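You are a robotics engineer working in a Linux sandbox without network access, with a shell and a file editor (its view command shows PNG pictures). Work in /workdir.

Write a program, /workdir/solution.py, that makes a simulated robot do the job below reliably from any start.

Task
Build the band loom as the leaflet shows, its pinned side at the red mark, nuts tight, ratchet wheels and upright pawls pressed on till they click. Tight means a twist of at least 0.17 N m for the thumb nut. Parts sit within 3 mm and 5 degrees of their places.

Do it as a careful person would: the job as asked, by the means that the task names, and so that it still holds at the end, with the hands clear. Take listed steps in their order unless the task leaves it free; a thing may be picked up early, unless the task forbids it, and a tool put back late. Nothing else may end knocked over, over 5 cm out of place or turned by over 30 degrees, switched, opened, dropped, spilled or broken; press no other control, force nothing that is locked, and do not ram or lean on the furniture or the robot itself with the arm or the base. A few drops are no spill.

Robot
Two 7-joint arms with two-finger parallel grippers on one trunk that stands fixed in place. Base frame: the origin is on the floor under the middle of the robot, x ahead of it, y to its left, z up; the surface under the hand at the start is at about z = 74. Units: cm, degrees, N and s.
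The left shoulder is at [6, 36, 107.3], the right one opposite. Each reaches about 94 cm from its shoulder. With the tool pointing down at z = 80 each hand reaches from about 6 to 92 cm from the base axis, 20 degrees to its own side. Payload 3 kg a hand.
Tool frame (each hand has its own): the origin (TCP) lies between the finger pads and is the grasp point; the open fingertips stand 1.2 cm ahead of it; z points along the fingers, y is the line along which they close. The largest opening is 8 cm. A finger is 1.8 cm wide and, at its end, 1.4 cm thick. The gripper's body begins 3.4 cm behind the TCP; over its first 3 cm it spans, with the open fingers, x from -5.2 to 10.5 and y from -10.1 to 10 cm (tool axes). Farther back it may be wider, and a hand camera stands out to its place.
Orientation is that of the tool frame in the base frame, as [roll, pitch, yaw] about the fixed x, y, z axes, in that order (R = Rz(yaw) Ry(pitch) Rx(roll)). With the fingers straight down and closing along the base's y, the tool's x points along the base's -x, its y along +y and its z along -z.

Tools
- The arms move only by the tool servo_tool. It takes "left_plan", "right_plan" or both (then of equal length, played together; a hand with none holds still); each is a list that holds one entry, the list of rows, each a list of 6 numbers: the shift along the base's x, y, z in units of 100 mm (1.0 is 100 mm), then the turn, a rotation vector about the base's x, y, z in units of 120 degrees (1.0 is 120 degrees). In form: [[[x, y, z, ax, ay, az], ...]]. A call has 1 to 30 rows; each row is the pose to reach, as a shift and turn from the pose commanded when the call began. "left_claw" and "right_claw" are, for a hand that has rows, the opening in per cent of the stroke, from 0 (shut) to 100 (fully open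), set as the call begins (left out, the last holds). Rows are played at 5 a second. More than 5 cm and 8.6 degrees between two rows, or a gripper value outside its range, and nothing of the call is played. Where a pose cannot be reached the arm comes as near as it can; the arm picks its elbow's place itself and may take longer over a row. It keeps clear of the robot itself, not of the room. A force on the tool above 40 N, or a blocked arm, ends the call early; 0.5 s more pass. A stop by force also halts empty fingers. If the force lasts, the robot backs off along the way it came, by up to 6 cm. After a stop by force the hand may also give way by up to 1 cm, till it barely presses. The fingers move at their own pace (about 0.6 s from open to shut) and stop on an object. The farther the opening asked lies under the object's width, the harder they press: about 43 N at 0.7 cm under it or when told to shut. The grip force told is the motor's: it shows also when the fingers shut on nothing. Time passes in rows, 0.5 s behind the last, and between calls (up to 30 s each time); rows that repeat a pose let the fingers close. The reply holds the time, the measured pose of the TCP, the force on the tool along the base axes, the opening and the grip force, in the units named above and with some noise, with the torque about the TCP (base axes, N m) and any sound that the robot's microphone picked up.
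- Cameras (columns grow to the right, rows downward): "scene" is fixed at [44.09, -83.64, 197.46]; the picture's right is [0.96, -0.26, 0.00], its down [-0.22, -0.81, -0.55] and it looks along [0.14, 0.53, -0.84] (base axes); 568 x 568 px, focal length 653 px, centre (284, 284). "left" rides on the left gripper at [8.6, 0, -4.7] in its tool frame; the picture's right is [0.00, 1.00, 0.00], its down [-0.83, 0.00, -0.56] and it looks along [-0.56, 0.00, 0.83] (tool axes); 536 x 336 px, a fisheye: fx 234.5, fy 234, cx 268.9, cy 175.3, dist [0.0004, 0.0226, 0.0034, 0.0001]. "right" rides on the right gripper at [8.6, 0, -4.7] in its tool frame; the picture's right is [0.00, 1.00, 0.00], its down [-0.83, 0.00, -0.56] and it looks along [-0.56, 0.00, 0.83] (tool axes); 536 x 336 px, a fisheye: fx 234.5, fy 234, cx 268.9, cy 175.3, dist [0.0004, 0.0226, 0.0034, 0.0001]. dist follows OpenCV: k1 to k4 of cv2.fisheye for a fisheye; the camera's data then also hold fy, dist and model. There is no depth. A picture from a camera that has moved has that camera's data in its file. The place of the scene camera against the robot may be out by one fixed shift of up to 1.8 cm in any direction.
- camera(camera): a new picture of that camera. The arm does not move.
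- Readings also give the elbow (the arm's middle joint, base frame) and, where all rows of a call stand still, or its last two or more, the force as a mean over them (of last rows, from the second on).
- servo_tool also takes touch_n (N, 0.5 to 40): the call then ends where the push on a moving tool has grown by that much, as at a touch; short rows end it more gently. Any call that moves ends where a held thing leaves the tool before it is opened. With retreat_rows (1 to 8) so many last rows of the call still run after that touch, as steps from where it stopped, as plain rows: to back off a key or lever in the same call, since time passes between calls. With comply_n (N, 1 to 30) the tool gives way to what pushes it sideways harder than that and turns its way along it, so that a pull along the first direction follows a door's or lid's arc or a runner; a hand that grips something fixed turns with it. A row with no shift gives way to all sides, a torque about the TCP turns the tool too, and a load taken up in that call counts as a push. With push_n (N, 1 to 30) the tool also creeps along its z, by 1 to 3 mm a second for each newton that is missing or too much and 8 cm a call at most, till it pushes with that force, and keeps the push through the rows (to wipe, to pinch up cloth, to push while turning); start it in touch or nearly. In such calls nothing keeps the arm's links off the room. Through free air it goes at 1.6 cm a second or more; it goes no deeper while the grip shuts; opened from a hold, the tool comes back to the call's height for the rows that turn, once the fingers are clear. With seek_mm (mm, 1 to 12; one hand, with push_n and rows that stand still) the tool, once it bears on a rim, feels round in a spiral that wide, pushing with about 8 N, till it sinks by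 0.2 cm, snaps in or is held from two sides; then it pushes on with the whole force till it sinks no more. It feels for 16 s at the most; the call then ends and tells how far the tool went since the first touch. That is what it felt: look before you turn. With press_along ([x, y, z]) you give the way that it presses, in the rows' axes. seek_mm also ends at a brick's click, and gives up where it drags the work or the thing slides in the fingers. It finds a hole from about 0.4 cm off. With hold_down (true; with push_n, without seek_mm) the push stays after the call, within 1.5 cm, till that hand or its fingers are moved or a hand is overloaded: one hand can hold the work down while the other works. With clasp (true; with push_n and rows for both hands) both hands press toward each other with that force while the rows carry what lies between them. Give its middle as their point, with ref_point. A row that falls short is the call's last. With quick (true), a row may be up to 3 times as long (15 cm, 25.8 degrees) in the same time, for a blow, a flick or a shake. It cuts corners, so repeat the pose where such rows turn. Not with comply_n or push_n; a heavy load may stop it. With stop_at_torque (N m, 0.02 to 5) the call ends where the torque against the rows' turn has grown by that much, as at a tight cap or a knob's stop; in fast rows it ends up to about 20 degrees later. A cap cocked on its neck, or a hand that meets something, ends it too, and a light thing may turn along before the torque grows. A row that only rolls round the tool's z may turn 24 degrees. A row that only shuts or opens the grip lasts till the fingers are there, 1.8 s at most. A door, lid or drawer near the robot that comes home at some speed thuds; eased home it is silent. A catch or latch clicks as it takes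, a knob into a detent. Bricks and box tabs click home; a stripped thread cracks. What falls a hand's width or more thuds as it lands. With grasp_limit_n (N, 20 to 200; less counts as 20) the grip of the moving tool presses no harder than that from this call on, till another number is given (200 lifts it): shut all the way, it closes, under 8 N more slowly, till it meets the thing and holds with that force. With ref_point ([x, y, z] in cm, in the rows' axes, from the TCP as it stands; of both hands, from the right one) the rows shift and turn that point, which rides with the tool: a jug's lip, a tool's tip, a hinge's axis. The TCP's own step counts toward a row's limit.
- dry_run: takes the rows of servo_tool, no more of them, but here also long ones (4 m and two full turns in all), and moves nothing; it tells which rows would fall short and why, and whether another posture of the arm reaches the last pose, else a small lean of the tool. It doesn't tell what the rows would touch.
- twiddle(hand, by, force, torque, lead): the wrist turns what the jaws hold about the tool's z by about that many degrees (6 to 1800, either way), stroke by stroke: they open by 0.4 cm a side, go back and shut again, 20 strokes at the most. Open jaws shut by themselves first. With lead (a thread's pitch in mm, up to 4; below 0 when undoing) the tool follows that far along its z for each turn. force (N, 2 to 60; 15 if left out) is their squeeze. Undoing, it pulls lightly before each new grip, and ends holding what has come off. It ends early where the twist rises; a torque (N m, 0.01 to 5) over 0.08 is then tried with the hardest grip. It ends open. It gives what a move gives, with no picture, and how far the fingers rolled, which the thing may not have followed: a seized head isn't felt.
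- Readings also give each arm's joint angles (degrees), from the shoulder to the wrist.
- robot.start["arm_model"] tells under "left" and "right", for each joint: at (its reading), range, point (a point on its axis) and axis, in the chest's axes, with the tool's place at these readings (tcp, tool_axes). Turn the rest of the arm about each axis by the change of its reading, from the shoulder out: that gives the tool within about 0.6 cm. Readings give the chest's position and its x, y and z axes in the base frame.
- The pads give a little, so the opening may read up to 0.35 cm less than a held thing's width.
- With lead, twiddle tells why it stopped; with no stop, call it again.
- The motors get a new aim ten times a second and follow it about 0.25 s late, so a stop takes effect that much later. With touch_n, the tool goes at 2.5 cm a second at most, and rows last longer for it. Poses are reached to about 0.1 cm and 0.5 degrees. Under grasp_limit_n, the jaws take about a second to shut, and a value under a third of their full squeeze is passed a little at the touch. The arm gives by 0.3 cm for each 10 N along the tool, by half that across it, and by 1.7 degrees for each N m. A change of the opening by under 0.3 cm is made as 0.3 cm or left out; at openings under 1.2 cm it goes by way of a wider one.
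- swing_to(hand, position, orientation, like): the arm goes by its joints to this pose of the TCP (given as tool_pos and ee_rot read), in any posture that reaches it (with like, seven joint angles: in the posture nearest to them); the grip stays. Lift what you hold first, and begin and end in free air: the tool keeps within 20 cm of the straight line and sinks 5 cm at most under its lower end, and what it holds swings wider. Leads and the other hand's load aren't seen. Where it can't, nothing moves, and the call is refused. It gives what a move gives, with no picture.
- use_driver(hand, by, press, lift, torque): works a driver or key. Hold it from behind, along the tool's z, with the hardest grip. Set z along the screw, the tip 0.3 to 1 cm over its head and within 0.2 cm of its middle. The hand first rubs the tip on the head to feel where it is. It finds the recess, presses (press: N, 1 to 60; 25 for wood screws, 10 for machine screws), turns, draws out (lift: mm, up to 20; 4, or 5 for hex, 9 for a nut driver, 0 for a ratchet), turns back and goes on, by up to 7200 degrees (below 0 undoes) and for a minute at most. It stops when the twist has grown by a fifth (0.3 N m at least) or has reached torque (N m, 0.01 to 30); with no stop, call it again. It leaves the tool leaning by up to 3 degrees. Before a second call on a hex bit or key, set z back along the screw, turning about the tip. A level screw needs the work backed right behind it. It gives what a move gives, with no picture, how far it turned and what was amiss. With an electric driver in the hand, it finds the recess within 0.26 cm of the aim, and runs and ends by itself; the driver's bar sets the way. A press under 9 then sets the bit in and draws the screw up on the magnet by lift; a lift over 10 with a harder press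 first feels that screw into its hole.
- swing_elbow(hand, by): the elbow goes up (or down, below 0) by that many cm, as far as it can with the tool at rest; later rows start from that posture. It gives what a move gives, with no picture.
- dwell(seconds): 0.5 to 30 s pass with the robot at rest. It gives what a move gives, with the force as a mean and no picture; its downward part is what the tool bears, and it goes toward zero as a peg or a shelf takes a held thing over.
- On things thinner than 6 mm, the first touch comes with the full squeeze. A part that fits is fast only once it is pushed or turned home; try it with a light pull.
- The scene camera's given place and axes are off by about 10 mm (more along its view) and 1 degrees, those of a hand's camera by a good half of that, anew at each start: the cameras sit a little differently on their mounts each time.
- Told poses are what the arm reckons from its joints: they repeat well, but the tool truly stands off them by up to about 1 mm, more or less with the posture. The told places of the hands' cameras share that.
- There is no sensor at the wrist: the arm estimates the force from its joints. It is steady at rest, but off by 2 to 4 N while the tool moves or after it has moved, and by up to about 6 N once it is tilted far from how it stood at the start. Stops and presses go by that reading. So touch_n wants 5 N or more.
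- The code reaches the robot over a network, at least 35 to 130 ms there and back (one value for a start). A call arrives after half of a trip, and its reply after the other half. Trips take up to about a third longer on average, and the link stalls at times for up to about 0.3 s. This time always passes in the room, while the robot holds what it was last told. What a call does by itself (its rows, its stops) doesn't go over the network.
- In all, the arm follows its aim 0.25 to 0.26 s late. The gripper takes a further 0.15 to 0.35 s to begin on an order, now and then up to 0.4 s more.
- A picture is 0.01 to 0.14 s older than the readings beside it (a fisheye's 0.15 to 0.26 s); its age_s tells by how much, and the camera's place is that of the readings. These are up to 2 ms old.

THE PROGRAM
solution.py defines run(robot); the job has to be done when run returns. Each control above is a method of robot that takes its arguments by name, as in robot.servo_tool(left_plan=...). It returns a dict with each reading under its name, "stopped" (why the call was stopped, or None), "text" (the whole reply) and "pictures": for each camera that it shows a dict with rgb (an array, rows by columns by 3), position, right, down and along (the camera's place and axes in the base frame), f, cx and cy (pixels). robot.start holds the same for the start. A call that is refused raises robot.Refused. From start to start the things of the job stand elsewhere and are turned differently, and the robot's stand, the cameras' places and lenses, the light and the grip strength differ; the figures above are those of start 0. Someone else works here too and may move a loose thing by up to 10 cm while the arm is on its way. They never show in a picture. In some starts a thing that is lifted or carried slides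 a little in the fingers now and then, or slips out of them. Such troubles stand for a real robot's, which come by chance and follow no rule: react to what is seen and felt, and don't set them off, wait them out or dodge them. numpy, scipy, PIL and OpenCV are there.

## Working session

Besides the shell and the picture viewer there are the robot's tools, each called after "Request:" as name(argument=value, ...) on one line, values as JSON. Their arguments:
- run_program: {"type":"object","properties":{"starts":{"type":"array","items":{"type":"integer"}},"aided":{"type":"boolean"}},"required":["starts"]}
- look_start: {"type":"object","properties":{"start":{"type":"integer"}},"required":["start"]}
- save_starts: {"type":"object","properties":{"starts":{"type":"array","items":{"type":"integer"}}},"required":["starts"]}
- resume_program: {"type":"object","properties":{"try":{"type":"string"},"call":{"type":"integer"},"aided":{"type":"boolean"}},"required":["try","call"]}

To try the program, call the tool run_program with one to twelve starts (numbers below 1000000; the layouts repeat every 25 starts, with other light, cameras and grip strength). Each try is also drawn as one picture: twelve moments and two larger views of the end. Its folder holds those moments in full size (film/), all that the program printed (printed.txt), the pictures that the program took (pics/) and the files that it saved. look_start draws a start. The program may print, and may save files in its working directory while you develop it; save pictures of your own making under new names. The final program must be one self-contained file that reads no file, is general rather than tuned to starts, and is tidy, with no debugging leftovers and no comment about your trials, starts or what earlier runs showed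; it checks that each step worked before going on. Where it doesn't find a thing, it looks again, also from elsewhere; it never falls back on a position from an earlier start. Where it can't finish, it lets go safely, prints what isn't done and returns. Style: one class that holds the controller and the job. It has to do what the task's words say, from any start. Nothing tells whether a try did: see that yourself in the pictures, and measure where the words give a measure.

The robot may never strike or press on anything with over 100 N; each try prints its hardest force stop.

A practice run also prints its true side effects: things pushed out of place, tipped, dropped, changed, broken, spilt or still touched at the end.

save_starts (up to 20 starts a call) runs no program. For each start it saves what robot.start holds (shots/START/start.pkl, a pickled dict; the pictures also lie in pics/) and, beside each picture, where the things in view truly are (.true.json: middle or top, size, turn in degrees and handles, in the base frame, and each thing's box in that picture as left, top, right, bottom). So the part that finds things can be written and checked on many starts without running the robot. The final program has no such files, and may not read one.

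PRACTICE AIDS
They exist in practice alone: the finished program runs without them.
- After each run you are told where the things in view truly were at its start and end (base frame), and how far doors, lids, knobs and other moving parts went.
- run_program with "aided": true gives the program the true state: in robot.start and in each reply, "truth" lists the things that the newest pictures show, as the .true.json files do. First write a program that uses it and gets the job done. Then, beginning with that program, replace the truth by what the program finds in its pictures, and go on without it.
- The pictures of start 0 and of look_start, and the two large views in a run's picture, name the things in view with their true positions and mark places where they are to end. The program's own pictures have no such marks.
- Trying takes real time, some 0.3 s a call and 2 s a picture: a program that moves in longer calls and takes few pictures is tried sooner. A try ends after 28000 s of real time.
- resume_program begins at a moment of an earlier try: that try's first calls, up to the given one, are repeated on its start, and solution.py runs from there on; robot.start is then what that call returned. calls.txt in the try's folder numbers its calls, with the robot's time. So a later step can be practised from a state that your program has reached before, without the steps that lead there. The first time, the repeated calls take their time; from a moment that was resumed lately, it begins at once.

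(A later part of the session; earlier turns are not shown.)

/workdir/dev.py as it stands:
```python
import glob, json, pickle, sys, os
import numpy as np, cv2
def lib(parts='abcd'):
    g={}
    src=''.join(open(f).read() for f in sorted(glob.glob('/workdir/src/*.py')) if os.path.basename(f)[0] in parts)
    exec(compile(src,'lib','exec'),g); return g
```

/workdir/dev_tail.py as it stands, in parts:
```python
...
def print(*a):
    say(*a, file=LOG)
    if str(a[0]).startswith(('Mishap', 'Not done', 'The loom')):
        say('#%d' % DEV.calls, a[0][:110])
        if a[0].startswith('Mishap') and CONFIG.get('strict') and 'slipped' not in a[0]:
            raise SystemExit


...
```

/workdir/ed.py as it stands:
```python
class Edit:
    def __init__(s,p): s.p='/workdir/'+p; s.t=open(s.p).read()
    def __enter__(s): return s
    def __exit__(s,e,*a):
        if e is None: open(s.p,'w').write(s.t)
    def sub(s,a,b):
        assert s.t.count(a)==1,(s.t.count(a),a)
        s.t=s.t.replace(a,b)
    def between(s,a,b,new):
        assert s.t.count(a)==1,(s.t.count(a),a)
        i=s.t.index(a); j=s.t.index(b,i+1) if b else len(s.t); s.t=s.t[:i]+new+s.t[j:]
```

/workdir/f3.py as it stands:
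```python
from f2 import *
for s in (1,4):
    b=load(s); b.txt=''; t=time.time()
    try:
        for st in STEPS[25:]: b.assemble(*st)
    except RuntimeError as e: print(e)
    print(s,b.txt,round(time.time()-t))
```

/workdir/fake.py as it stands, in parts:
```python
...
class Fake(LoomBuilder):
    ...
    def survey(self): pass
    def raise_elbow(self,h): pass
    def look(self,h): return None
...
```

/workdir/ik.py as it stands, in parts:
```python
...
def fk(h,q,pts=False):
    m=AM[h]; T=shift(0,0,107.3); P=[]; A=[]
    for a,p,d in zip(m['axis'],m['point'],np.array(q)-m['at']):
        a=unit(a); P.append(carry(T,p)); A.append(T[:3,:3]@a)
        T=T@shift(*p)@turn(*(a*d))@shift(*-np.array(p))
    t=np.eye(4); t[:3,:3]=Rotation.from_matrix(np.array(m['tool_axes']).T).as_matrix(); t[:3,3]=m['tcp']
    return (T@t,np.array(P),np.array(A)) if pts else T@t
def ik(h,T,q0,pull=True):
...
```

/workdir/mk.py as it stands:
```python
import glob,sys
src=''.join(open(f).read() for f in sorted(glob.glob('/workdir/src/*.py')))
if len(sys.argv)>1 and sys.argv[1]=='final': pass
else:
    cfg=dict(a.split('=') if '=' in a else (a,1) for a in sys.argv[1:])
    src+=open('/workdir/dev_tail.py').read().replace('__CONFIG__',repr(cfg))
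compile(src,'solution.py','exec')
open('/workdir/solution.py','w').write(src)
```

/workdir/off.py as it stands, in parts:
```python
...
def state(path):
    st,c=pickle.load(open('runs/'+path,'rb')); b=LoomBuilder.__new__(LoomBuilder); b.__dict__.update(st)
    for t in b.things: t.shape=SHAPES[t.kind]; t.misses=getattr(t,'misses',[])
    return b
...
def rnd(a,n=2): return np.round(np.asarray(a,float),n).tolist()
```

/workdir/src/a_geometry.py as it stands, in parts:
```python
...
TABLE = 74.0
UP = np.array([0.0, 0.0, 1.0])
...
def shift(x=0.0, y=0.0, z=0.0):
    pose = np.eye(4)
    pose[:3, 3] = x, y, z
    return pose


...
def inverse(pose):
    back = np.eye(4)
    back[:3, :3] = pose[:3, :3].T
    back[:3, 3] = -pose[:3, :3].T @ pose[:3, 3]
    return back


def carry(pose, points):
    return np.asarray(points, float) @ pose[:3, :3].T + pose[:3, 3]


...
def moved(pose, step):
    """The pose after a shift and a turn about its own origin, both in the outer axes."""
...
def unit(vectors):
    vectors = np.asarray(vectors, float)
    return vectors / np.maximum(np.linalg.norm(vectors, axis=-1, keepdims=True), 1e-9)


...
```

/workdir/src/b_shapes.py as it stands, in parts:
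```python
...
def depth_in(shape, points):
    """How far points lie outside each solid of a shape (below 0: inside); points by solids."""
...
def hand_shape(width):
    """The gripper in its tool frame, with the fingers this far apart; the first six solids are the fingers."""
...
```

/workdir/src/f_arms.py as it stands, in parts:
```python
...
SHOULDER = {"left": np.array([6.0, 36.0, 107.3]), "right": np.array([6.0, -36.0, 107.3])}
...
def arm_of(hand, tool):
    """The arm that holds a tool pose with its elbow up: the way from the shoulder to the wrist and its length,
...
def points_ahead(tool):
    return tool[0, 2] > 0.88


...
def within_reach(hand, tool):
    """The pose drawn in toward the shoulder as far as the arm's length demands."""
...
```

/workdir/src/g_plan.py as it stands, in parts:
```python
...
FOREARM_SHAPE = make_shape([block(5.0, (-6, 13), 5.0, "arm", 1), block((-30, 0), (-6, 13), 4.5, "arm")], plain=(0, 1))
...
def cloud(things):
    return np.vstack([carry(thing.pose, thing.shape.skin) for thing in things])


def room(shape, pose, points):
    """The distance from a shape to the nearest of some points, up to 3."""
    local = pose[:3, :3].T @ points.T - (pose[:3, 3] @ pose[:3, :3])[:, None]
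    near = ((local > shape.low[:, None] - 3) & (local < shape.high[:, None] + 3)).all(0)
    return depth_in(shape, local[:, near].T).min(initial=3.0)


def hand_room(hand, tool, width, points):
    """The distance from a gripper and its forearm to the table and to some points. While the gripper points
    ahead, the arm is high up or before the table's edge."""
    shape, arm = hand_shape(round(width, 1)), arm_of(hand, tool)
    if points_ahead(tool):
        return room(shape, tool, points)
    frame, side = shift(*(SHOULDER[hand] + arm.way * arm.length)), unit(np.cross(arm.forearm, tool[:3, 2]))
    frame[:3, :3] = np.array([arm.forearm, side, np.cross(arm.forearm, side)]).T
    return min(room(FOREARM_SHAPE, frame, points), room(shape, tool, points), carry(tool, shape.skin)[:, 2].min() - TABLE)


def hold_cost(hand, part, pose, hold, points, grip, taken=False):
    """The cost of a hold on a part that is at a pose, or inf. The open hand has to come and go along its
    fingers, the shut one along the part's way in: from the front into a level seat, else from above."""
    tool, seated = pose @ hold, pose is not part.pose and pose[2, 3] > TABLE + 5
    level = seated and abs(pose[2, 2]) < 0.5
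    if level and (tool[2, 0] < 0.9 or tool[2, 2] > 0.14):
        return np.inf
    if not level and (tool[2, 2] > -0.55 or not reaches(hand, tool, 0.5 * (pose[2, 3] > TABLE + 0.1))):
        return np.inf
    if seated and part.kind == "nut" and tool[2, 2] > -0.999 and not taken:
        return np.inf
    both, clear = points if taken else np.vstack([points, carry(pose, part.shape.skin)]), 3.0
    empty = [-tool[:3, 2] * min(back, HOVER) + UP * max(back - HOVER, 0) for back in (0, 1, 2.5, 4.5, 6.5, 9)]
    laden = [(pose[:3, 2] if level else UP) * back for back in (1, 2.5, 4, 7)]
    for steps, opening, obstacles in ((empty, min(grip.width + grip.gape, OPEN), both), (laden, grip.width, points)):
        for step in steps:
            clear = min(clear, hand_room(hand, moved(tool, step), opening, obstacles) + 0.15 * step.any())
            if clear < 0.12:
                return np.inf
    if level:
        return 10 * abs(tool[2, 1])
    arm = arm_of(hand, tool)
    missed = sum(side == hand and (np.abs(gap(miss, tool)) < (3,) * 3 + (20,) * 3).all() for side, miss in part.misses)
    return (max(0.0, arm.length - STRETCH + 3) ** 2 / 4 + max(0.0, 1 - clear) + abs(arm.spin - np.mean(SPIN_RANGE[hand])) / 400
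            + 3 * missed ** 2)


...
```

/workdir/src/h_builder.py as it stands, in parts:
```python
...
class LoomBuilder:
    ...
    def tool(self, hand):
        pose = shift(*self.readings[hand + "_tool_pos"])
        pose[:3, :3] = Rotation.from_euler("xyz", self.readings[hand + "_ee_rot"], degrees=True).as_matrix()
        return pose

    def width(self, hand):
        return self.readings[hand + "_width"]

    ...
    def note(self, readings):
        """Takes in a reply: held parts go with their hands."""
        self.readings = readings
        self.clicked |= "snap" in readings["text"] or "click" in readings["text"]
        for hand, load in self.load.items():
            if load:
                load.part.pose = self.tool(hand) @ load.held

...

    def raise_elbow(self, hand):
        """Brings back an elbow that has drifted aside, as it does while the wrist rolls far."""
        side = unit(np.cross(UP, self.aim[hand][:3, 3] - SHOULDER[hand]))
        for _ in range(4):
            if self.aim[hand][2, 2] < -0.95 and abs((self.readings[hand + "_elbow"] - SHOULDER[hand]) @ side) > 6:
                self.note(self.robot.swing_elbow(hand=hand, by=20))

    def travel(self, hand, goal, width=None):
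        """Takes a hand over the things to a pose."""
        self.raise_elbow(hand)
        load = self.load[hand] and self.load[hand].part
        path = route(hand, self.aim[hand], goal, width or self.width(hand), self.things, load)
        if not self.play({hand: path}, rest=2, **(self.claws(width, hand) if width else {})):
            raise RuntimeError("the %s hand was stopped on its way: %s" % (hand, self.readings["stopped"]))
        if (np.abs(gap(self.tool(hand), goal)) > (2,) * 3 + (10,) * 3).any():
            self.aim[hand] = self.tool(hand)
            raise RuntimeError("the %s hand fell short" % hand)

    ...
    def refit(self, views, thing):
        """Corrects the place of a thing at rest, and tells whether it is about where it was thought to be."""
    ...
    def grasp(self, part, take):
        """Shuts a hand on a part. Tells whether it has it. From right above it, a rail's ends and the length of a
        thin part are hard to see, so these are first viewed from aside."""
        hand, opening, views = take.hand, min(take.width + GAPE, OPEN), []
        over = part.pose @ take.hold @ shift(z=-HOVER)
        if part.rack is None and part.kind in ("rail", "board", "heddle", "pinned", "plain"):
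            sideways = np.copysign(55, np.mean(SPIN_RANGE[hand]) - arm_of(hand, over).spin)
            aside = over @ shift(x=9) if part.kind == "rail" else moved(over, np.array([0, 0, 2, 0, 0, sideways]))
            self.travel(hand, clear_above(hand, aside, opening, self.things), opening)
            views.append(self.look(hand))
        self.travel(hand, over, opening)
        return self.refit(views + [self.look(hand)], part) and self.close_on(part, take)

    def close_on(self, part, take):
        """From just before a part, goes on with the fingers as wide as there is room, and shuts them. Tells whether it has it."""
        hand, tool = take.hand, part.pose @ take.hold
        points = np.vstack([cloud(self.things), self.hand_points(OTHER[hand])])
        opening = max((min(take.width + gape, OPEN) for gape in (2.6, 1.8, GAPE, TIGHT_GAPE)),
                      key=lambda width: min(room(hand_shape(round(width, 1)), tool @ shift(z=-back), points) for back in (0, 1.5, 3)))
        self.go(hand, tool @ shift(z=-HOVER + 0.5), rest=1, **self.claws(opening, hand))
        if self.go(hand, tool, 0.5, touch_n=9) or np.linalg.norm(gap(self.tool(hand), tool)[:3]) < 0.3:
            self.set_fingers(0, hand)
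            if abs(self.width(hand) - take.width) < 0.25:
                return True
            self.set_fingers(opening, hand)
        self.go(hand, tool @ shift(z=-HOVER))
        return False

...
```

```bash
cd /workdir; grep -v "fit[0-9]\|best[0-9]\|colour" runs/037_start26/log.txt | sed 's/stop=stopped.* \([lr]\) p/ \1 p/; s/press_along.*}//' | cut -c1-170 | head -90
```

```text
== 25: call 823 t=1680 cpu=2
   step press on wheel
   pick wheel right at [92.0, -36.1, 76.7] z[0.5, -0.02, -0.87] w2.4 cost 3.5 -> [72.0, -6.0, 74.0]
   #824 swing_elbow {'hand': 'left', 'by': 20} stop=- l p[54.65, 13.66, 91.85] F[-0.6, -0.8, 0.0] w5.00
   #826 swing_elbow {'hand': 'right', 'by': 20} stop=- r p[47.96, -46.96, 104.98] F[-0.2, -1.4, -1.1] w4.98
   #833 closed True w2.24 grip 24 q[-3, 75, 5, 52, -13, 22, -170]
   #838 held wheel [-0.02, -0.02, 0.04, -0.33, -0.14, 0.56]
   pick wheel right at [72.0, -6.0, 76.2] z[-0.0, 0.0, -1.0] w2.4 cost 1.1 -> [53.7, 8.5, 83.7]
   #849 closed True w2.26 grip 24 q[20, 55, 5, 79, -7, 44, -129]
   #852 swing_to {'hand': 'right', 'position': [74.0, -14.0, 104.0], 'orientation': [180, -90, 0], 'like': [51, 23, -31, 115, -149, 45, -11]} stop=- r p[73.99, -14.01, 10
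   #859 closed True w1.44 grip 24 q[0, 39, 31, 101, -26, 47, -46]
   #861 held wheel [-0.04, 0.01, 0.01, 0.01, 0.13, 0.39]
   #862 lined up in 1: miss [-0.026, 0.003, -0.001, -0.059, 0.152, -0.029]
   #863 servo_tool {'touch_n': 7}  r p[50.5, 8.47, 83.84] F[0.6, -0.3, 0.8] w2.26
   #864 servo_tool {'seek_mm': 3, 'push_n': 12, '  r p[51.81, 8.5, 83.64] F[-0.9, 0.2, 0.3] w2.26
   #864 TEXT the right tool went since the first touch: [1.32, 0.01, -0.19] | stopped in row 3 (right hand): it sank and bears again, or is held from two sides; the comma
   #865 TEXT heard: snap
   seated wheel off [-0.16, -0.23, -0.44, -0.06, 0.33, 0.01]
   #873 sits wheel True
   #878 swing_elbow {'hand': 'left', 'by': 20} stop=- l p[64.22, 5.09, 95.97] F[-1.3, -0.6, 0.2] w3.84
   #881 swing_to {'hand': 'right', 'position': [72.0, -30.0, 105.0], 'orientation': [180, 0, 180], 'like': [3, 21, 2, 93, -1, 66, 6]} stop=- r p[71.98, -29.97, 105.05] F[
== 26: call 882 t=1814 cpu=16
   step press on wheel
   pick wheel right at [90.9, -15.1, 76.7] z[0.57, 0.15, -0.81] w2.4 cost 4.5 -> [75.0, -3.0, 74.0]
   #888 servo_tool {'touch_n': 9}  r p[89.54, -15.37, 81.15] F[-1.5, -0.7, -0.2] w4.98
   #889 closed False w4.98 grip 0 q[4, 66, 11, 67, -27, 11, -163]
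   FIND PART wheel [91.77, -14.93, 73.97] rpy [0.0, 0.0, 2.9]
   #908 fallen wheel share 0.77 from [91.49, -15.19, 74.04] rpy [1.3, -6.8, 168.8] to [91.84, -14.88, 74.06] rpy [-0.0, -0.0, -19.5]
   pick wheel right at [91.0, -15.1, 76.8] z[0.57, 0.14, -0.81] w2.4 cost 7.5 -> [75.0, -3.0, 74.0]
   #915 closed True w2.22 grip 24 q[7, 80, 11, 47, -20, 17, -171]
   #920 held wheel [-0.07, -0.01, 0.1, 0.07, -0.2, -0.06]
   pick wheel right at [75.0, -3.0, 76.2] z[0.0, 0.0, -1.0] w2.4 cost 0.9 -> [53.7, -11.2, 83.7]
   #932 closed False w5.05 grip 0 q[30, 59, -7, 65, 7, 55, -23]
   FIND PART wheel [75.06, -2.89, 73.96] rpy [-0.0, 0.0, 0.2]
   #950 fallen wheel share 0.79 from [75.24, -3.12, 73.88] rpy [0.5, 2.2, -94.1] to [75.12, -2.69, 74.06] rpy [0.0, 0.0, 168.1]
   pick wheel right at [75.1, -2.7, 76.2] z[0.0, -0.0, -1.0] w2.4 cost 1.0 -> [53.7, -11.2, 83.7]
   FIND PART wheel [75.12, -2.69, 74.06] rpy [0.0, 0.0, 168.1]
   #973 fallen wheel share 0.77 from [73.02, -10.52, 73.93] rpy [-1.6, 3.5, -100.4] to [72.97, -10.25, 74.06] rpy [-0.0, 0.0, 165.2]
   pick wheel right at [73.0, -10.2, 76.2] z[0.0, -0.0, -1.0] w2.4 cost 1.1 -> [53.7, -11.2, 83.7]
   #974 swing_elbow {'hand': 'right', 'by': 20} stop=- r p[70.41, -9.37, 84.72] F[0.5, -2.3, -0.7] w3.55
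   #974 TEXT hardest press of base, trunk or arm so far: 41 N | stops so far: 1
   #981 closed True w2.32 grip 24 q[6, 56, 19, 81, -22, 45, -132]
   #985 swing_to {'hand': 'right', 'position': [74.0, -14.0, 104.0], 'orientation': [180, -90, 0], 'like': [51, 23, -31, 115, -149, 45, -11]} stop=- r p[74.04, -14.02, 10
   #985 TEXT hardest press of base, trunk or arm so far: 41 N | stops so far: 1
   #992 closed True w1.44 grip 24 q[18, 49, 25, 80, -23, 55, -43]
   #994 held wheel [-0.07, 0.01, 0.05, 0.01, 0.18, 0.13]
   #995 lined up in 1: miss [0.033, 0.017, -0.021, 0.06, -0.012, -0.172]
   #996 servo_tool {'touch_n': 7}  r p[49.63, -11.32, 83.75] F[0.1, -0.9, 4.0] w2.32
   #997 servo_tool {'seek_mm': 3, 'push_n': 12, '  r p[50.97, -11.33, 83.58] F[-0.9, -1.5, 3.8] w2.32
   #997 TEXT the right tool went since the first touch: [1.31, -0.06, -0.16] | hardest press of base, trunk or arm so far: 41 N | stops so far: 1 | stopped in row 3 (righ
   #998 TEXT heard: snap | hardest press of base, trunk or arm so far: 41 N | stops so far: 1
   seated wheel off [-0.01, -0.17, -0.39, 0.17, 0.07, -0.04]
   #1006 sits wheel True
   #1013 swing_to {'hand': 'right', 'position': [72.0, -30.0, 105.0], 'orientation': [180, 0, 180], 'like': [3, 21, 2, 93, -1, 66, 6]} stop=- r p[72.0, -30.0, 104.99] F[-
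   #1013 TEXT hardest press of base, trunk or arm so far: 41 N | stops so far: 1
== 27: call 1014 t=2122 cpu=66
   step press on pawl
   pick pawl left at [56.0, 51.7, 75.5] z[-0.0, 0.0, -1.0] w1.8 cost 1.0 -> [54.0, 5.0, 80.5]
   #1020 closed True w1.73 grip 24 q[-17, 31, 0, 129, -1, 19, 96]
   #1023 swing_to {'hand': 'left', 'position': [74.0, 14.0, 104.0], 'orientation': [180, -90, 0], 'like': [51, 23, -31, 115, -149, 45, -11]} stop=- l p[74.01, 13.98, 104.
   #1023 TEXT hardest press of base, trunk or arm so far: 41 N | stops so far: 1
   #1030 closed True w1.44 grip 24 q[23, 43, 14, 87, -12, 51, -46]
   #1032 held pawl [0.03, -0.08, -0.02, -0.28, -0.41, 7.17] SLID
   #1034 lined up in 2: miss [0.005, 0.024, 0.021, -0.156, -0.001, 0.24]
   #1036 TEXT heard: snap | hardest press of base, trunk or arm so far: 41 N | stops so far: 1
   seated pawl off [-0.1, 0.01, -0.35, -0.14, 0.01, -0.16]
   #1044 sits pawl True
   #1051 swing_to {'hand': 'left', 'position': [72.0, 30.0, 105.0], 'orientation': [180, 0, 180], 'like': [3, 21, 2, 93, -1, 66, 6]} stop=- l p[71.98, 30.01, 105.0] F[0.7
   #1051 TEXT hardest press of base, trunk or arm so far: 41 N | stops so far: 1
== 28: call 1052 t=2201 cpu=72
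   step press on pawl
   pick pawl left at [58.2, 41.3, 75.7] z[0.19, -0.17, -0.97] w1.8 cost 1.8 -> [75.0, 3.0, 74.0]
   #1058 closed True w1.69 grip 24 q[-9, 31, 7, 131, 48, 9, 87]
   #1064 held pawl [-0.01, 0.05, -0.0, -0.01, -0.32, 0.15]
   #1066 servo_tool {'touch_n': 6}  l p[74.57, 3.06, 75.64] F[-2.0, -0.7, 3.7] w1.69
   pick pawl left at [74.5, 3.0, 75.5] z[-0.0, 0.0, -1.0] w1.8 cost 1.0 -> [53.5, -8.5, 80.5]
   #1069 swing_elbow {'hand': 'left', 'by': 20} stop=- l p[73.35, 2.99, 79.98] F[-1.4, -1.2, 1.5] w2.91
   #1069 TEXT hardest press of base, trunk or arm so far: 41 N | stops so far: 1
   #1075 closed True w1.73 grip 24 q[15, 66, 16, 63, -19, 53, -146]
   #1079 swing_to {'hand': 'left', 'position': [74.0, 14.0, 104.0], 'orientation': [180, -90, 0], 'like': [51, 23, -31, 115, -149, 45, -11]} stop=- l p[74.05, 14.01, 103.
   #1079 TEXT hardest press of base, trunk or arm so far: 41 N | stops so far: 1
   #1086 closed True w1.44 grip 24 q[14, 31, 11, 106, -9, 42, -56]
   #1088 held pawl [-0.0, 0.02, -0.05, 0.01, -0.07, 0.12]
   #1089 lined up in 1: miss [0.076, -0.003, 0.018, -0.127, -0.158, 0.057]
   #1090 servo_tool {'touch_n': 7}  l p[51.88, -8.38, 80.01] F[-3.7, -2.7, 4.9] w1.73
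   #1091 TEXT heard: snap | hardest press of base, trunk or arm so far: 41 N | stops so far: 1
   seated pawl off [-0.08, -0.03, -0.11, -0.16, 0.28, -0.13]
   #1099 sits pawl True
   #1106 swing_to {'hand': 'left', 'position': [72.0, 30.0, 105.0], 'orientation': [180, 0, 180], 'like': [3, 21, 2, 93, -1, 66, 6]} stop=- l p[72.05, 29.98, 105.0] F[-0.
   #1106 TEXT hardest press of base, trunk or arm so far: 41 N | stops so far: 1
```

```bash
cd /workdir; awk '/^== 26/,/#981/' runs/037_start26/log.txt | cut -c1-200 | head -50; sed -n '884,892p;926,936p;950,958p' runs/037_start26/calls.txt | tr '\n' ';'; ls runs/037_start26/ runs/037_start26/pics | head -30 | tr '\n' ' '
```

```text
== 26: call 882 t=1814 cpu=16
   step press on wheel
   pick wheel right at [90.9, -15.1, 76.7] z[0.57, 0.15, -0.81] w2.4 cost 4.5 -> [75.0, -3.0, 74.0]
   #886 best12 of 3 (wheel) share 0.91 n104 step [0.03, -0.07, -0.03, 0.01, 0.0, -0.24]
   #886 colour wheel 0.94 n220
   #888 servo_tool {'touch_n': 9} stop=stopped in row 3 (right hand): the arm was blocked (forearm on somethi r p[89.54, -15.37, 81.15] F[-1.5, -0.7, -0.2] w4.98
   #889 closed False w4.98 grip 0 q[4, 66, 11, 67, -27, 11, -163]
   FIND PART wheel [91.77, -14.93, 73.97] rpy [0.0, 0.0, 2.9]
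   #908 fallen wheel share 0.77 from [91.49, -15.19, 74.04] rpy [1.3, -6.8, 168.8] to [91.84, -14.88, 74.06] rpy [-0.0, -0.0, -19.5]
   #908 colour wheel 0.93 n1306
   pick wheel right at [91.0, -15.1, 76.8] z[0.57, 0.14, -0.81] w2.4 cost 7.5 -> [75.0, -3.0, 74.0]
   #912 best13 of 3 (wheel) share 0.72 n119 step [-0.05, -0.08, -0.02, -0.01, -0.02, -0.07]
   #912 colour wheel 0.93 n220
   #915 closed True w2.22 grip 24 q[7, 80, 11, 47, -20, 17, -171]
   #920 best14 of 3 wheel share 0.82 n100 step [-0.02, -0.0, -0.12, 0.01, 0.01, 0.11]
   #920 fit15 (wheel) share 0.81 n99 step [-0.07, -0.02, 0.1, 0.01, -0.2, 0.03]
   #920 best16 of 1 (wheel) share 0.80 n96 step [-0.01, -0.0, 0.0, -0.01, 0.32, -0.01]
   #920 held wheel [-0.07, -0.01, 0.1, 0.07, -0.2, -0.06]
   pick wheel right at [75.0, -3.0, 76.2] z[0.0, 0.0, -1.0] w2.4 cost 0.9 -> [53.7, -11.2, 83.7]
   #927 best17 of 3 (wheel) share 0.77 n127 step [0.06, 0.11, -0.04, -0.0, 0.01, 0.24]
   #927 colour wheel 0.85 n220
   #932 closed False w5.05 grip 0 q[30, 59, -7, 65, 7, 55, -23]
   FIND PART wheel [75.06, -2.89, 73.96] rpy [-0.0, 0.0, 0.2]
   #950 fallen wheel share 0.79 from [75.24, -3.12, 73.88] rpy [0.5, 2.2, -94.1] to [75.12, -2.69, 74.06] rpy [0.0, 0.0, 168.1]
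   #950 colour wheel 0.85 n1320
   pick wheel right at [75.1, -2.7, 76.2] z[0.0, -0.0, -1.0] w2.4 cost 1.0 -> [53.7, -11.2, 83.7]
   #954 best18 of 3 (wheel) share 0.07 n12 step [-0.12, -0.65, -0.0, -0.0, 0.0, -0.14]
   FIND PART wheel [75.12, -2.69, 74.06] rpy [0.0, 0.0, 168.1]
   #973 fallen wheel share 0.77 from [73.02, -10.52, 73.93] rpy [-1.6, 3.5, -100.4] to [72.97, -10.25, 74.06] rpy [-0.0, 0.0, 165.2]
   #973 colour wheel 0.87 n1306
   pick wheel right at [73.0, -10.2, 76.2] z[0.0, -0.0, -1.0] w2.4 cost 1.1 -> [53.7, -11.2, 83.7]
   #974 swing_elbow {'hand': 'right', 'by': 20} stop=- r p[70.41, -9.37, 84.72] F[0.5, -2.3, -0.7] w3.55
   #974 TEXT hardest press of base, trunk or arm so far: 41 N | stops so far: 1
   #978 best19 of 3 (wheel) share 0.72 n123 step [-0.04, 0.0, -0.06, -0.01, -0.01, 0.53]
   #978 colour wheel 0.94 n220
   #981 closed True w2.32 grip 24 q[6, 56, 19, 81, -22, 45, -132]
884 1824.7 s servo_tool;885 1825.8 s dwell;886 1825.9 s camera;887 1827.7 s servo_tool;888 1828.7 s servo_tool;889 1829.6 s servo_tool;890 1835.1 s servo_tool;891 1839.7 s servo_tool;892 1840.8 s dwell;926 1925.3 s dwell;927 1925.4 s camera;928 1927.2 s servo_tool;929 1929.5 s servo_tool;930 1931.2 s servo_tool;931 1932.3 s servo_tool;932 1933.3 s servo_tool;933 1938.3 s servo_tool;934 1939.4 s dwell;935 1939.5 s camera;936 1943.9 s servo_tool;950 1968.4 s camera;951 1986.7 s servo_tool;952 1987.4 s servo_tool;953 1988.5 s dwell;954 1988.5 s camera;955 1994.4 s servo_tool;956 1997.1 s servo_tool;957 1998.2 s dwell;958 1998.3 s camera;runs/037_start26/: calls.txt ck_25.pkl ck_26.pkl ck_27.pkl ck_28.pkl ck_end.pkl fallen_908.pkl fallen_908_0.jpg fallen_908_1.jpg fallen_908_2.jpg fallen_950.pkl fallen_950_0.jpg fallen_950_1.jpg fallen_950_2.jpg fallen_973.pkl fallen_973_0.jpg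 fallen_973_1.jpg fallen_973_2.jpg film film.png log.txt pics printed.txt solution.py  runs/037_start26/pics: 1000_right.json 1000_right.png 1003_right.json 
```

```bash
cd /workdir && cat ik.py | head -50; grep -h "arm was blocked" runs/03*/log.txt | cut -c1-170 | head -20
```

```text
import dev,pickle
globals().update(dev.lib('ab'))
from scipy.optimize import least_squares
st=pickle.load(open('shots/0/start.pkl','rb')); AM=st['arm_model']
def fk(h,q,pts=False):
    m=AM[h]; T=shift(0,0,107.3); P=[]; A=[]
    for a,p,d in zip(m['axis'],m['point'],np.array(q)-m['at']):
        a=unit(a); P.append(carry(T,p)); A.append(T[:3,:3]@a)
        T=T@shift(*p)@turn(*(a*d))@shift(*-np.array(p))
    t=np.eye(4); t[:3,:3]=Rotation.from_matrix(np.array(m['tool_axes']).T).as_matrix(); t[:3,3]=m['tcp']
    return (T@t,np.array(P),np.array(A)) if pts else T@t
def ik(h,T,q0,pull=True):
    lo,hi=np.array(AM[h]['range']).T; q=np.array(q0,float)
    for i in range(150):
        F,P,A=fk(h,q,True); e=gap(F,T); e[3:]*=.5
        J=np.vstack([np.radians(np.cross(A,F[:3,3]-P)).T,.5*A.T])
        Ji=J.T@np.linalg.inv(J@J.T+.002*np.eye(6))
        x=(q-(lo+hi)/2)/((hi-lo)/2); g=-x**5*8*(i<120)
        d=Ji@e+(np.eye(7)-Ji@J)@g; d*=min(1,10/abs(d).max()); q=np.clip(q+d,lo,hi)
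    F,P,A=fk(h,q,True)
    return q,np.linalg.norm(gap(F,T)),np.minimum(q-lo,hi-q).min(),P
if __name__=='__main__':
    rng=np.random.default_rng(0)
    for h,ys,z in (('right',(-26,-5,16),83.7),('left',(-23,-5,13),80.7)):
      for y in ys:
        for name,yaw,lean in (('up',180,-70),('up',180,-90),('down',0,50),('down',0,70)):
            T=pointing_down((54,y,z),yaw,lean); out=[]
            for k in range(8):
                q0=np.array(AM[h]['at'])+rng.normal(size=7)*(10,10,20,10,100,20,80)
                q,e,m,P=ik(h,T,q0)
                if e<.2 and not any(abs(q-o[1]).max()<30 for o in out): out.append((m,q,P))
            out.sort(key=lambda o:-o[0])
            print(h,y,name,lean,' | '.join('m%.0f q%s elb%s wr%s'%(m,q.round().astype(int).tolist(),P[3].round().astype(int).tolist(),P[4].round().astype(int).tolist()) for m,q,P in out[:2]))
   #272 servo_tool {'touch_n': 9} stop=stopped in row 3 (right hand): the arm was blocked (forearm on somethi r p[81.06, 0.04, 78.55] F[1.3, 0.2, -2.5] w8.00
   #300 servo_tool {'touch_n': 9} stop=stopped in row 2 (right hand): the arm was blocked; the commanded pose r p[80.82, -0.09, 78.64] F[1.9, -0.2, -1.9] w8.00
   #328 servo_tool {'touch_n': 9} stop=stopped in row 4 (right hand): the arm was blocked; the commanded pose r p[81.5, -0.09, 78.69] F[2.1, -0.2, -0.5] w8.00
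   #356 servo_tool {'touch_n': 9} stop=stopped in row 3 (right hand): the arm was blocked (forearm on somethi r p[81.38, -0.18, 78.62] F[1.4, -1.6, -1.0] w8.00
   #383 servo_tool {'right_claw': 100.0} stop=stopped in row 2 (right hand): the arm was blocked; the commanded pose r p[80.53, -0.02, 78.84] F[0.9, -0.5, -1.0] w8.00
   #384 servo_tool {'touch_n': 9} stop=stopped in row 3 (right hand): the arm was blocked; the commanded pose r p[81.02, -0.07, 78.47] F[1.2, -0.9, -1.0] w8.00
   #412 servo_tool {'touch_n': 9} stop=stopped in row 3 (right hand): the arm was blocked (forearm on somethi r p[80.49, -0.01, 79.28] F[2.6, -1.2, -1.3] w8.00
   #444 servo_tool {'right_claw': 100.0} stop=stopped in row 9 (right hand): the arm was blocked; the commanded pose r p[80.19, -0.08, 79.55] F[1.3, -1.2, -0.8] w8.00
Mishap: the right hand was stopped on its way: stopped in row 9 (right hand): the arm was blocked; the commanded pose is now the measured one.
   #459 servo_tool {'right_claw': 100.0} stop=stopped in row 2 (right hand): the arm was blocked; the commanded pose r p[80.76, -0.06, 78.84] F[1.9, -0.7, 0.4] w8.00
   #460 servo_tool {'touch_n': 9} stop=stopped in row 4 (right hand): the arm was blocked (forearm on somethi r p[81.4, -0.11, 78.73] F[1.4, -1.6, -0.2] w8.00
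   #487 servo_tool {'right_claw': 100.0} stop=stopped in row 2 (right hand): the arm was blocked; the commanded pose r p[80.79, -0.16, 78.62] F[2.5, -1.6, -0.5] w8.00
   #488 servo_tool {'touch_n': 9} stop=stopped in row 3 (right hand): the arm was blocked (forearm on somethi r p[81.26, -0.17, 78.68] F[2.8, -1.1, -1.0] w8.00
   #516 servo_tool {'touch_n': 9} stop=stopped in row 3 (right hand): the arm was blocked (forearm on somethi r p[80.72, -0.04, 79.57] F[3.2, -2.8, -0.9] w8.00
   #544 servo_tool {'touch_n': 9} stop=stopped in row 4 (right hand): the arm was blocked (forearm on somethi r p[81.7, -0.13, 78.67] F[1.8, -0.9, -1.4] w8.00
   #572 servo_tool {'touch_n': 9} stop=stopped in row 3 (right hand): the arm was blocked (forearm on somethi r p[81.11, -0.07, 78.35] F[0.2, -1.1, -0.2] w8.00
   #596 servo_tool {'right_claw': 100.0} stop=stopped in row 9 (right hand): the arm was blocked; the commanded pose r p[80.3, -0.23, 79.59] F[1.9, -0.9, -0.5] w8.00
Mishap: the right hand was stopped on its way: stopped in row 9 (right hand): the arm was blocked; the commanded pose is now the measured one.
   #612 servo_tool {'touch_n': 9} stop=stopped in row 3 (right hand): the arm was blocked (forearm on somethi r p[81.53, -0.19, 78.67] F[1.2, -1.5, -0.4] w8.00
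   #640 servo_tool {'touch_n': 9} stop=stopped in row 3 (right hand): the arm was blocked (forearm on somethi r p[81.0, -0.05, 78.41] F[2.1, 0.1, -0.4] w8.00
```

View /workdir/runs/037_start26/film.png

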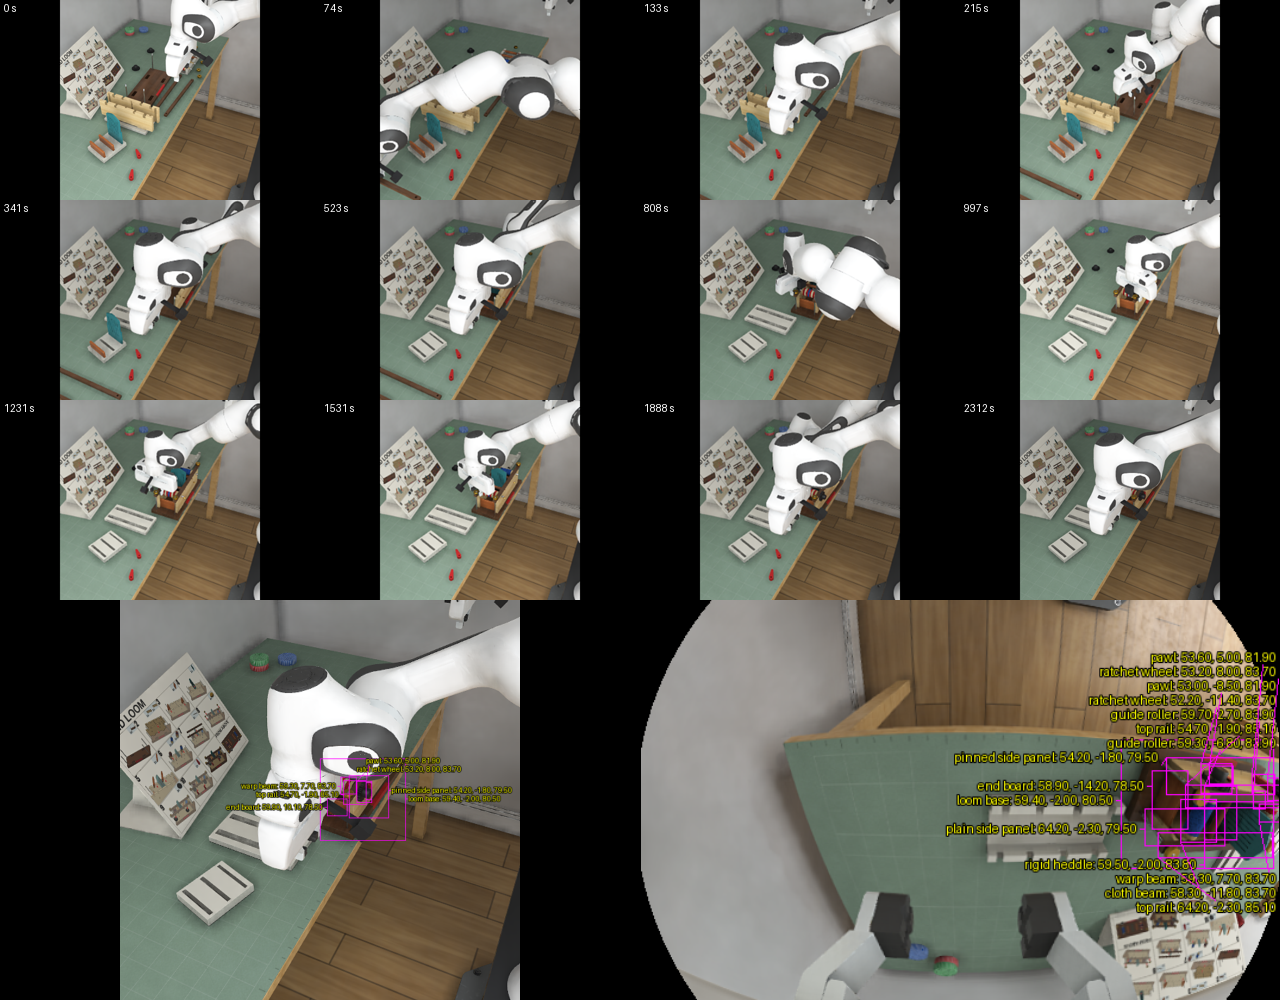

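```bash
cd /workdir && cat > f5.py <<'E'
from off import *
import ik
print(np.array(ik.AM['right']['range']).T, ik.AM['right']['at'])
b=state('037_start26/ck_26.pkl')
def rep(q,b=b):
    T,P,A=ik.fk('right',q,True); a=arm_of('right',T)
    fr=shift(*P[5]); fa=A[4]*np.sign(A[4]@a.forearm); side=unit(np.cross(fa,T[:3,2])); fr[:3,:3]=np.array([fa,side,np.cross(fa,side)]).T
    print('tcp',rnd(T[:3,3],1),'wrist',rnd(P[5],1),'model',rnd(SHOULDER['right']+a.way*a.length,1),'fore',rnd(fa),rnd(a.forearm),'side',rnd(side),rnd(unit(np.cross(a.forearm,T[:3,2]))),'spin',rnd(a.spin))
    out=[]
    for t in b.things:
        L=carry(inverse(fr),cloud([t])); d=depth_in(FOREARM_SHAPE,L).min(1); i=d.argmin()
        if d[i]<3: out.append((t.kind,rnd(d[i],1),rnd(L[i],1)))
    print('  ',out)
    L=carry(inverse(fr)@T,hand_shape(5.0).skin); L=L[carry(inverse(inverse(fr)@T),L)[:,2]>-12]; d=depth_in(FOREARM_SHAPE,L).min(1); print('   hand-forearm',rnd(d.min(),1))
rep([4,66,11,67,-27,11,-163]); rep([7,80,11,47,-20,17,-171])
E
python3 f5.py
```

```text
[[-164.  -99. -164.    6. -164.  -33. -209.]
 [ 164.   99.  164.  174.  164.  179.  119.]] [-0.01, -9.05, 3.65, 127.42, 0.62, 61.5, 3.26]
tcp [89.1, -16.8, 81.9] wrist [70.9, -23.7, 93.1] model [70.0, -21.1, 92.9] fore [0.71, 0.23, -0.67] [0.76, 0.18, -0.62] side [-0.44, 0.88, -0.17] [-0.22, 0.98, 0.01] spin 181.11
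   [('base', 0.2, [0.9, 10.6, -5.1]), ('plain', 1.5, [3.7, 13.4, -5.3]), ('cloth', 2.3, [2.6, 14.9, -5.6]), ('rail', 0.4, [2.9, 13.2, -4.5]), ('nut', -0.2, [1.6, 10.9, -4.5])]
   hand-forearm 4.4
tcp [91.4, -16.0, 77.4] wrist [72.9, -21.9, 88.7] model [72.4, -20.3, 88.6] fore [0.77, 0.24, -0.59] [0.78, 0.18, -0.6] side [-0.35, 0.93, -0.09] [-0.22, 0.98, 0.02] spin 181.54
   [('base', -0.1, [-4.4, 8.3, -4.4]), ('plain', 0.1, [-1.5, 12.5, -4.9]), ('cloth', 0.1, [-1.2, 13.1, -4.9]), ('rail', -0.4, [-2.3, 11.9, -4.1]), ('nut', -0.6, [-3.6, 8.5, -3.9])]
   hand-forearm 4.7
```

```bash
cd /workdir && python3 - <<'E'
from ed import *
with Edit('src/h_builder.py') as e:
    e.between("    def raise_elbow(self, hand):","    def travel(",'''    def raise_elbow(self, hand, slack=0.22):
        """Brings back an elbow that has drifted aside, as it does while the wrist rolls far. Slack is the slope left to its axis."""
        for _ in range(0 if points_ahead(self.aim[hand]) else 4):
            if abs(np.sin(np.radians(self.readings[hand + "_joint angles"][1:3])).prod()) > slack:
                self.note(self.robot.swing_elbow(hand=hand, by=20))

''')
    e.sub('''        self.travel(hand, over, opening)
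        return self.refit(views''','''        if forearm_room(hand, part.pose @ take.hold, cloud(self.things)) < 2.9:
            self.travel(hand, within_reach(hand, moved(over, 5 * UP)), opening)
            self.raise_elbow(hand, 0.04)
        self.travel(hand, over, opening)
        return self.refit(views''')
    e.sub("if abs(self.width(hand) - take.width) < 0.25:","if -0.4 < self.width(hand) - take.width < 0.25:")
with Edit('src/g_plan.py') as e:
    e.between("def hand_room(","def hold_cost(",'''def forearm_room(hand, tool, points):
    arm = arm_of(hand, tool)
    frame, side = shift(*(SHOULDER[hand] + arm.way * arm.length)), unit(np.cross(arm.forearm, tool[:3, 2]))
    frame[:3, :3] = np.array([arm.forearm, side, np.cross(arm.forearm, side)]).T
    return room(FOREARM_SHAPE, frame, points)


def hand_room(hand, tool, width, points):
    """The distance from a gripper and its forearm to the table and to some points. While the gripper points
    ahead, the arm is high up or before the table's edge."""
    shape = hand_shape(round(width, 1))
    if points_ahead(tool):
        return room(shape, tool, points)
    return min(forearm_room(hand, tool, points), room(shape, tool, points), carry(tool, shape.skin)[:, 2].min() - TABLE)


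''')
    e.sub("""            + 3 * missed ** 2)""","""            + (3 - forearm_room(hand, tool, points)) ** 2 / 2 + 3 * missed ** 2)""")
E
sed -i 's/def raise_elbow(self,h): pass/def raise_elbow(self,h,s=0): pass/' fake.py; python3 f3.py; python3 mk.py from=037_start26/ck_26.pkl until=27
```

```text
1  whe:R30>(72,-6) whe:R10 whe:R30>(75,-6) whe:R10 paw:L0 paw:L15>(75,3) paw:L0 26
4  whe:R0 whe:R18 paw:L0 paw:L27>(69,24) paw:L10 14
```

```bash
cd /workdir && sed -i 's|(3 - forearm_room(hand, tool, points)) \*\* 2 / 2|(3 - forearm_room(hand, tool, points)) ** 2 / 4|' src/g_plan.py && python3 fake.py 9 23 | cut -c1-400; python3 mk.py; rm -rf old/src_0103c; cp -r src old/src_0103c
```

```text
9 283s  rai:L0>(78,69) rai:R0>(78,-48) nut:R0>(63,-57) slide(65,5,-90) pin:L0 pla:L0 boa:L33>(63,30) boa:L0 boa:L35>(81,15) boa:L0 hed:L0 rol:R48=PASS>(81,12) rol:L0 rol:R0 war:R10 clo:R0 rai:L0 rai:R0 nut:L10>(78,15) nut:L0 nut:R0 nut:R0 nut:R0 whe:R18 whe:R18 paw:L0 paw:L0
23 212s  rai:L0>(78,69) rai:L0>(78,60) slide(65,4,-90) pin:L0 pla:L0 boa:L33>(81,18) boa:L0 boa:L33>(81,15) boa:L0 hed:L0 rol:R48=PASS>(81,12) rol:L0 rol:R0 war:R14=PASS>(81,9) war:L10 clo:R0 rai:L0 rai:L0 nut:L10>(78,15) nut:L0 nut:R0 nut:R0 nut:R0 whe:R10 whe:R18 paw:L0 paw:L0>(81,12) paw:L0
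```

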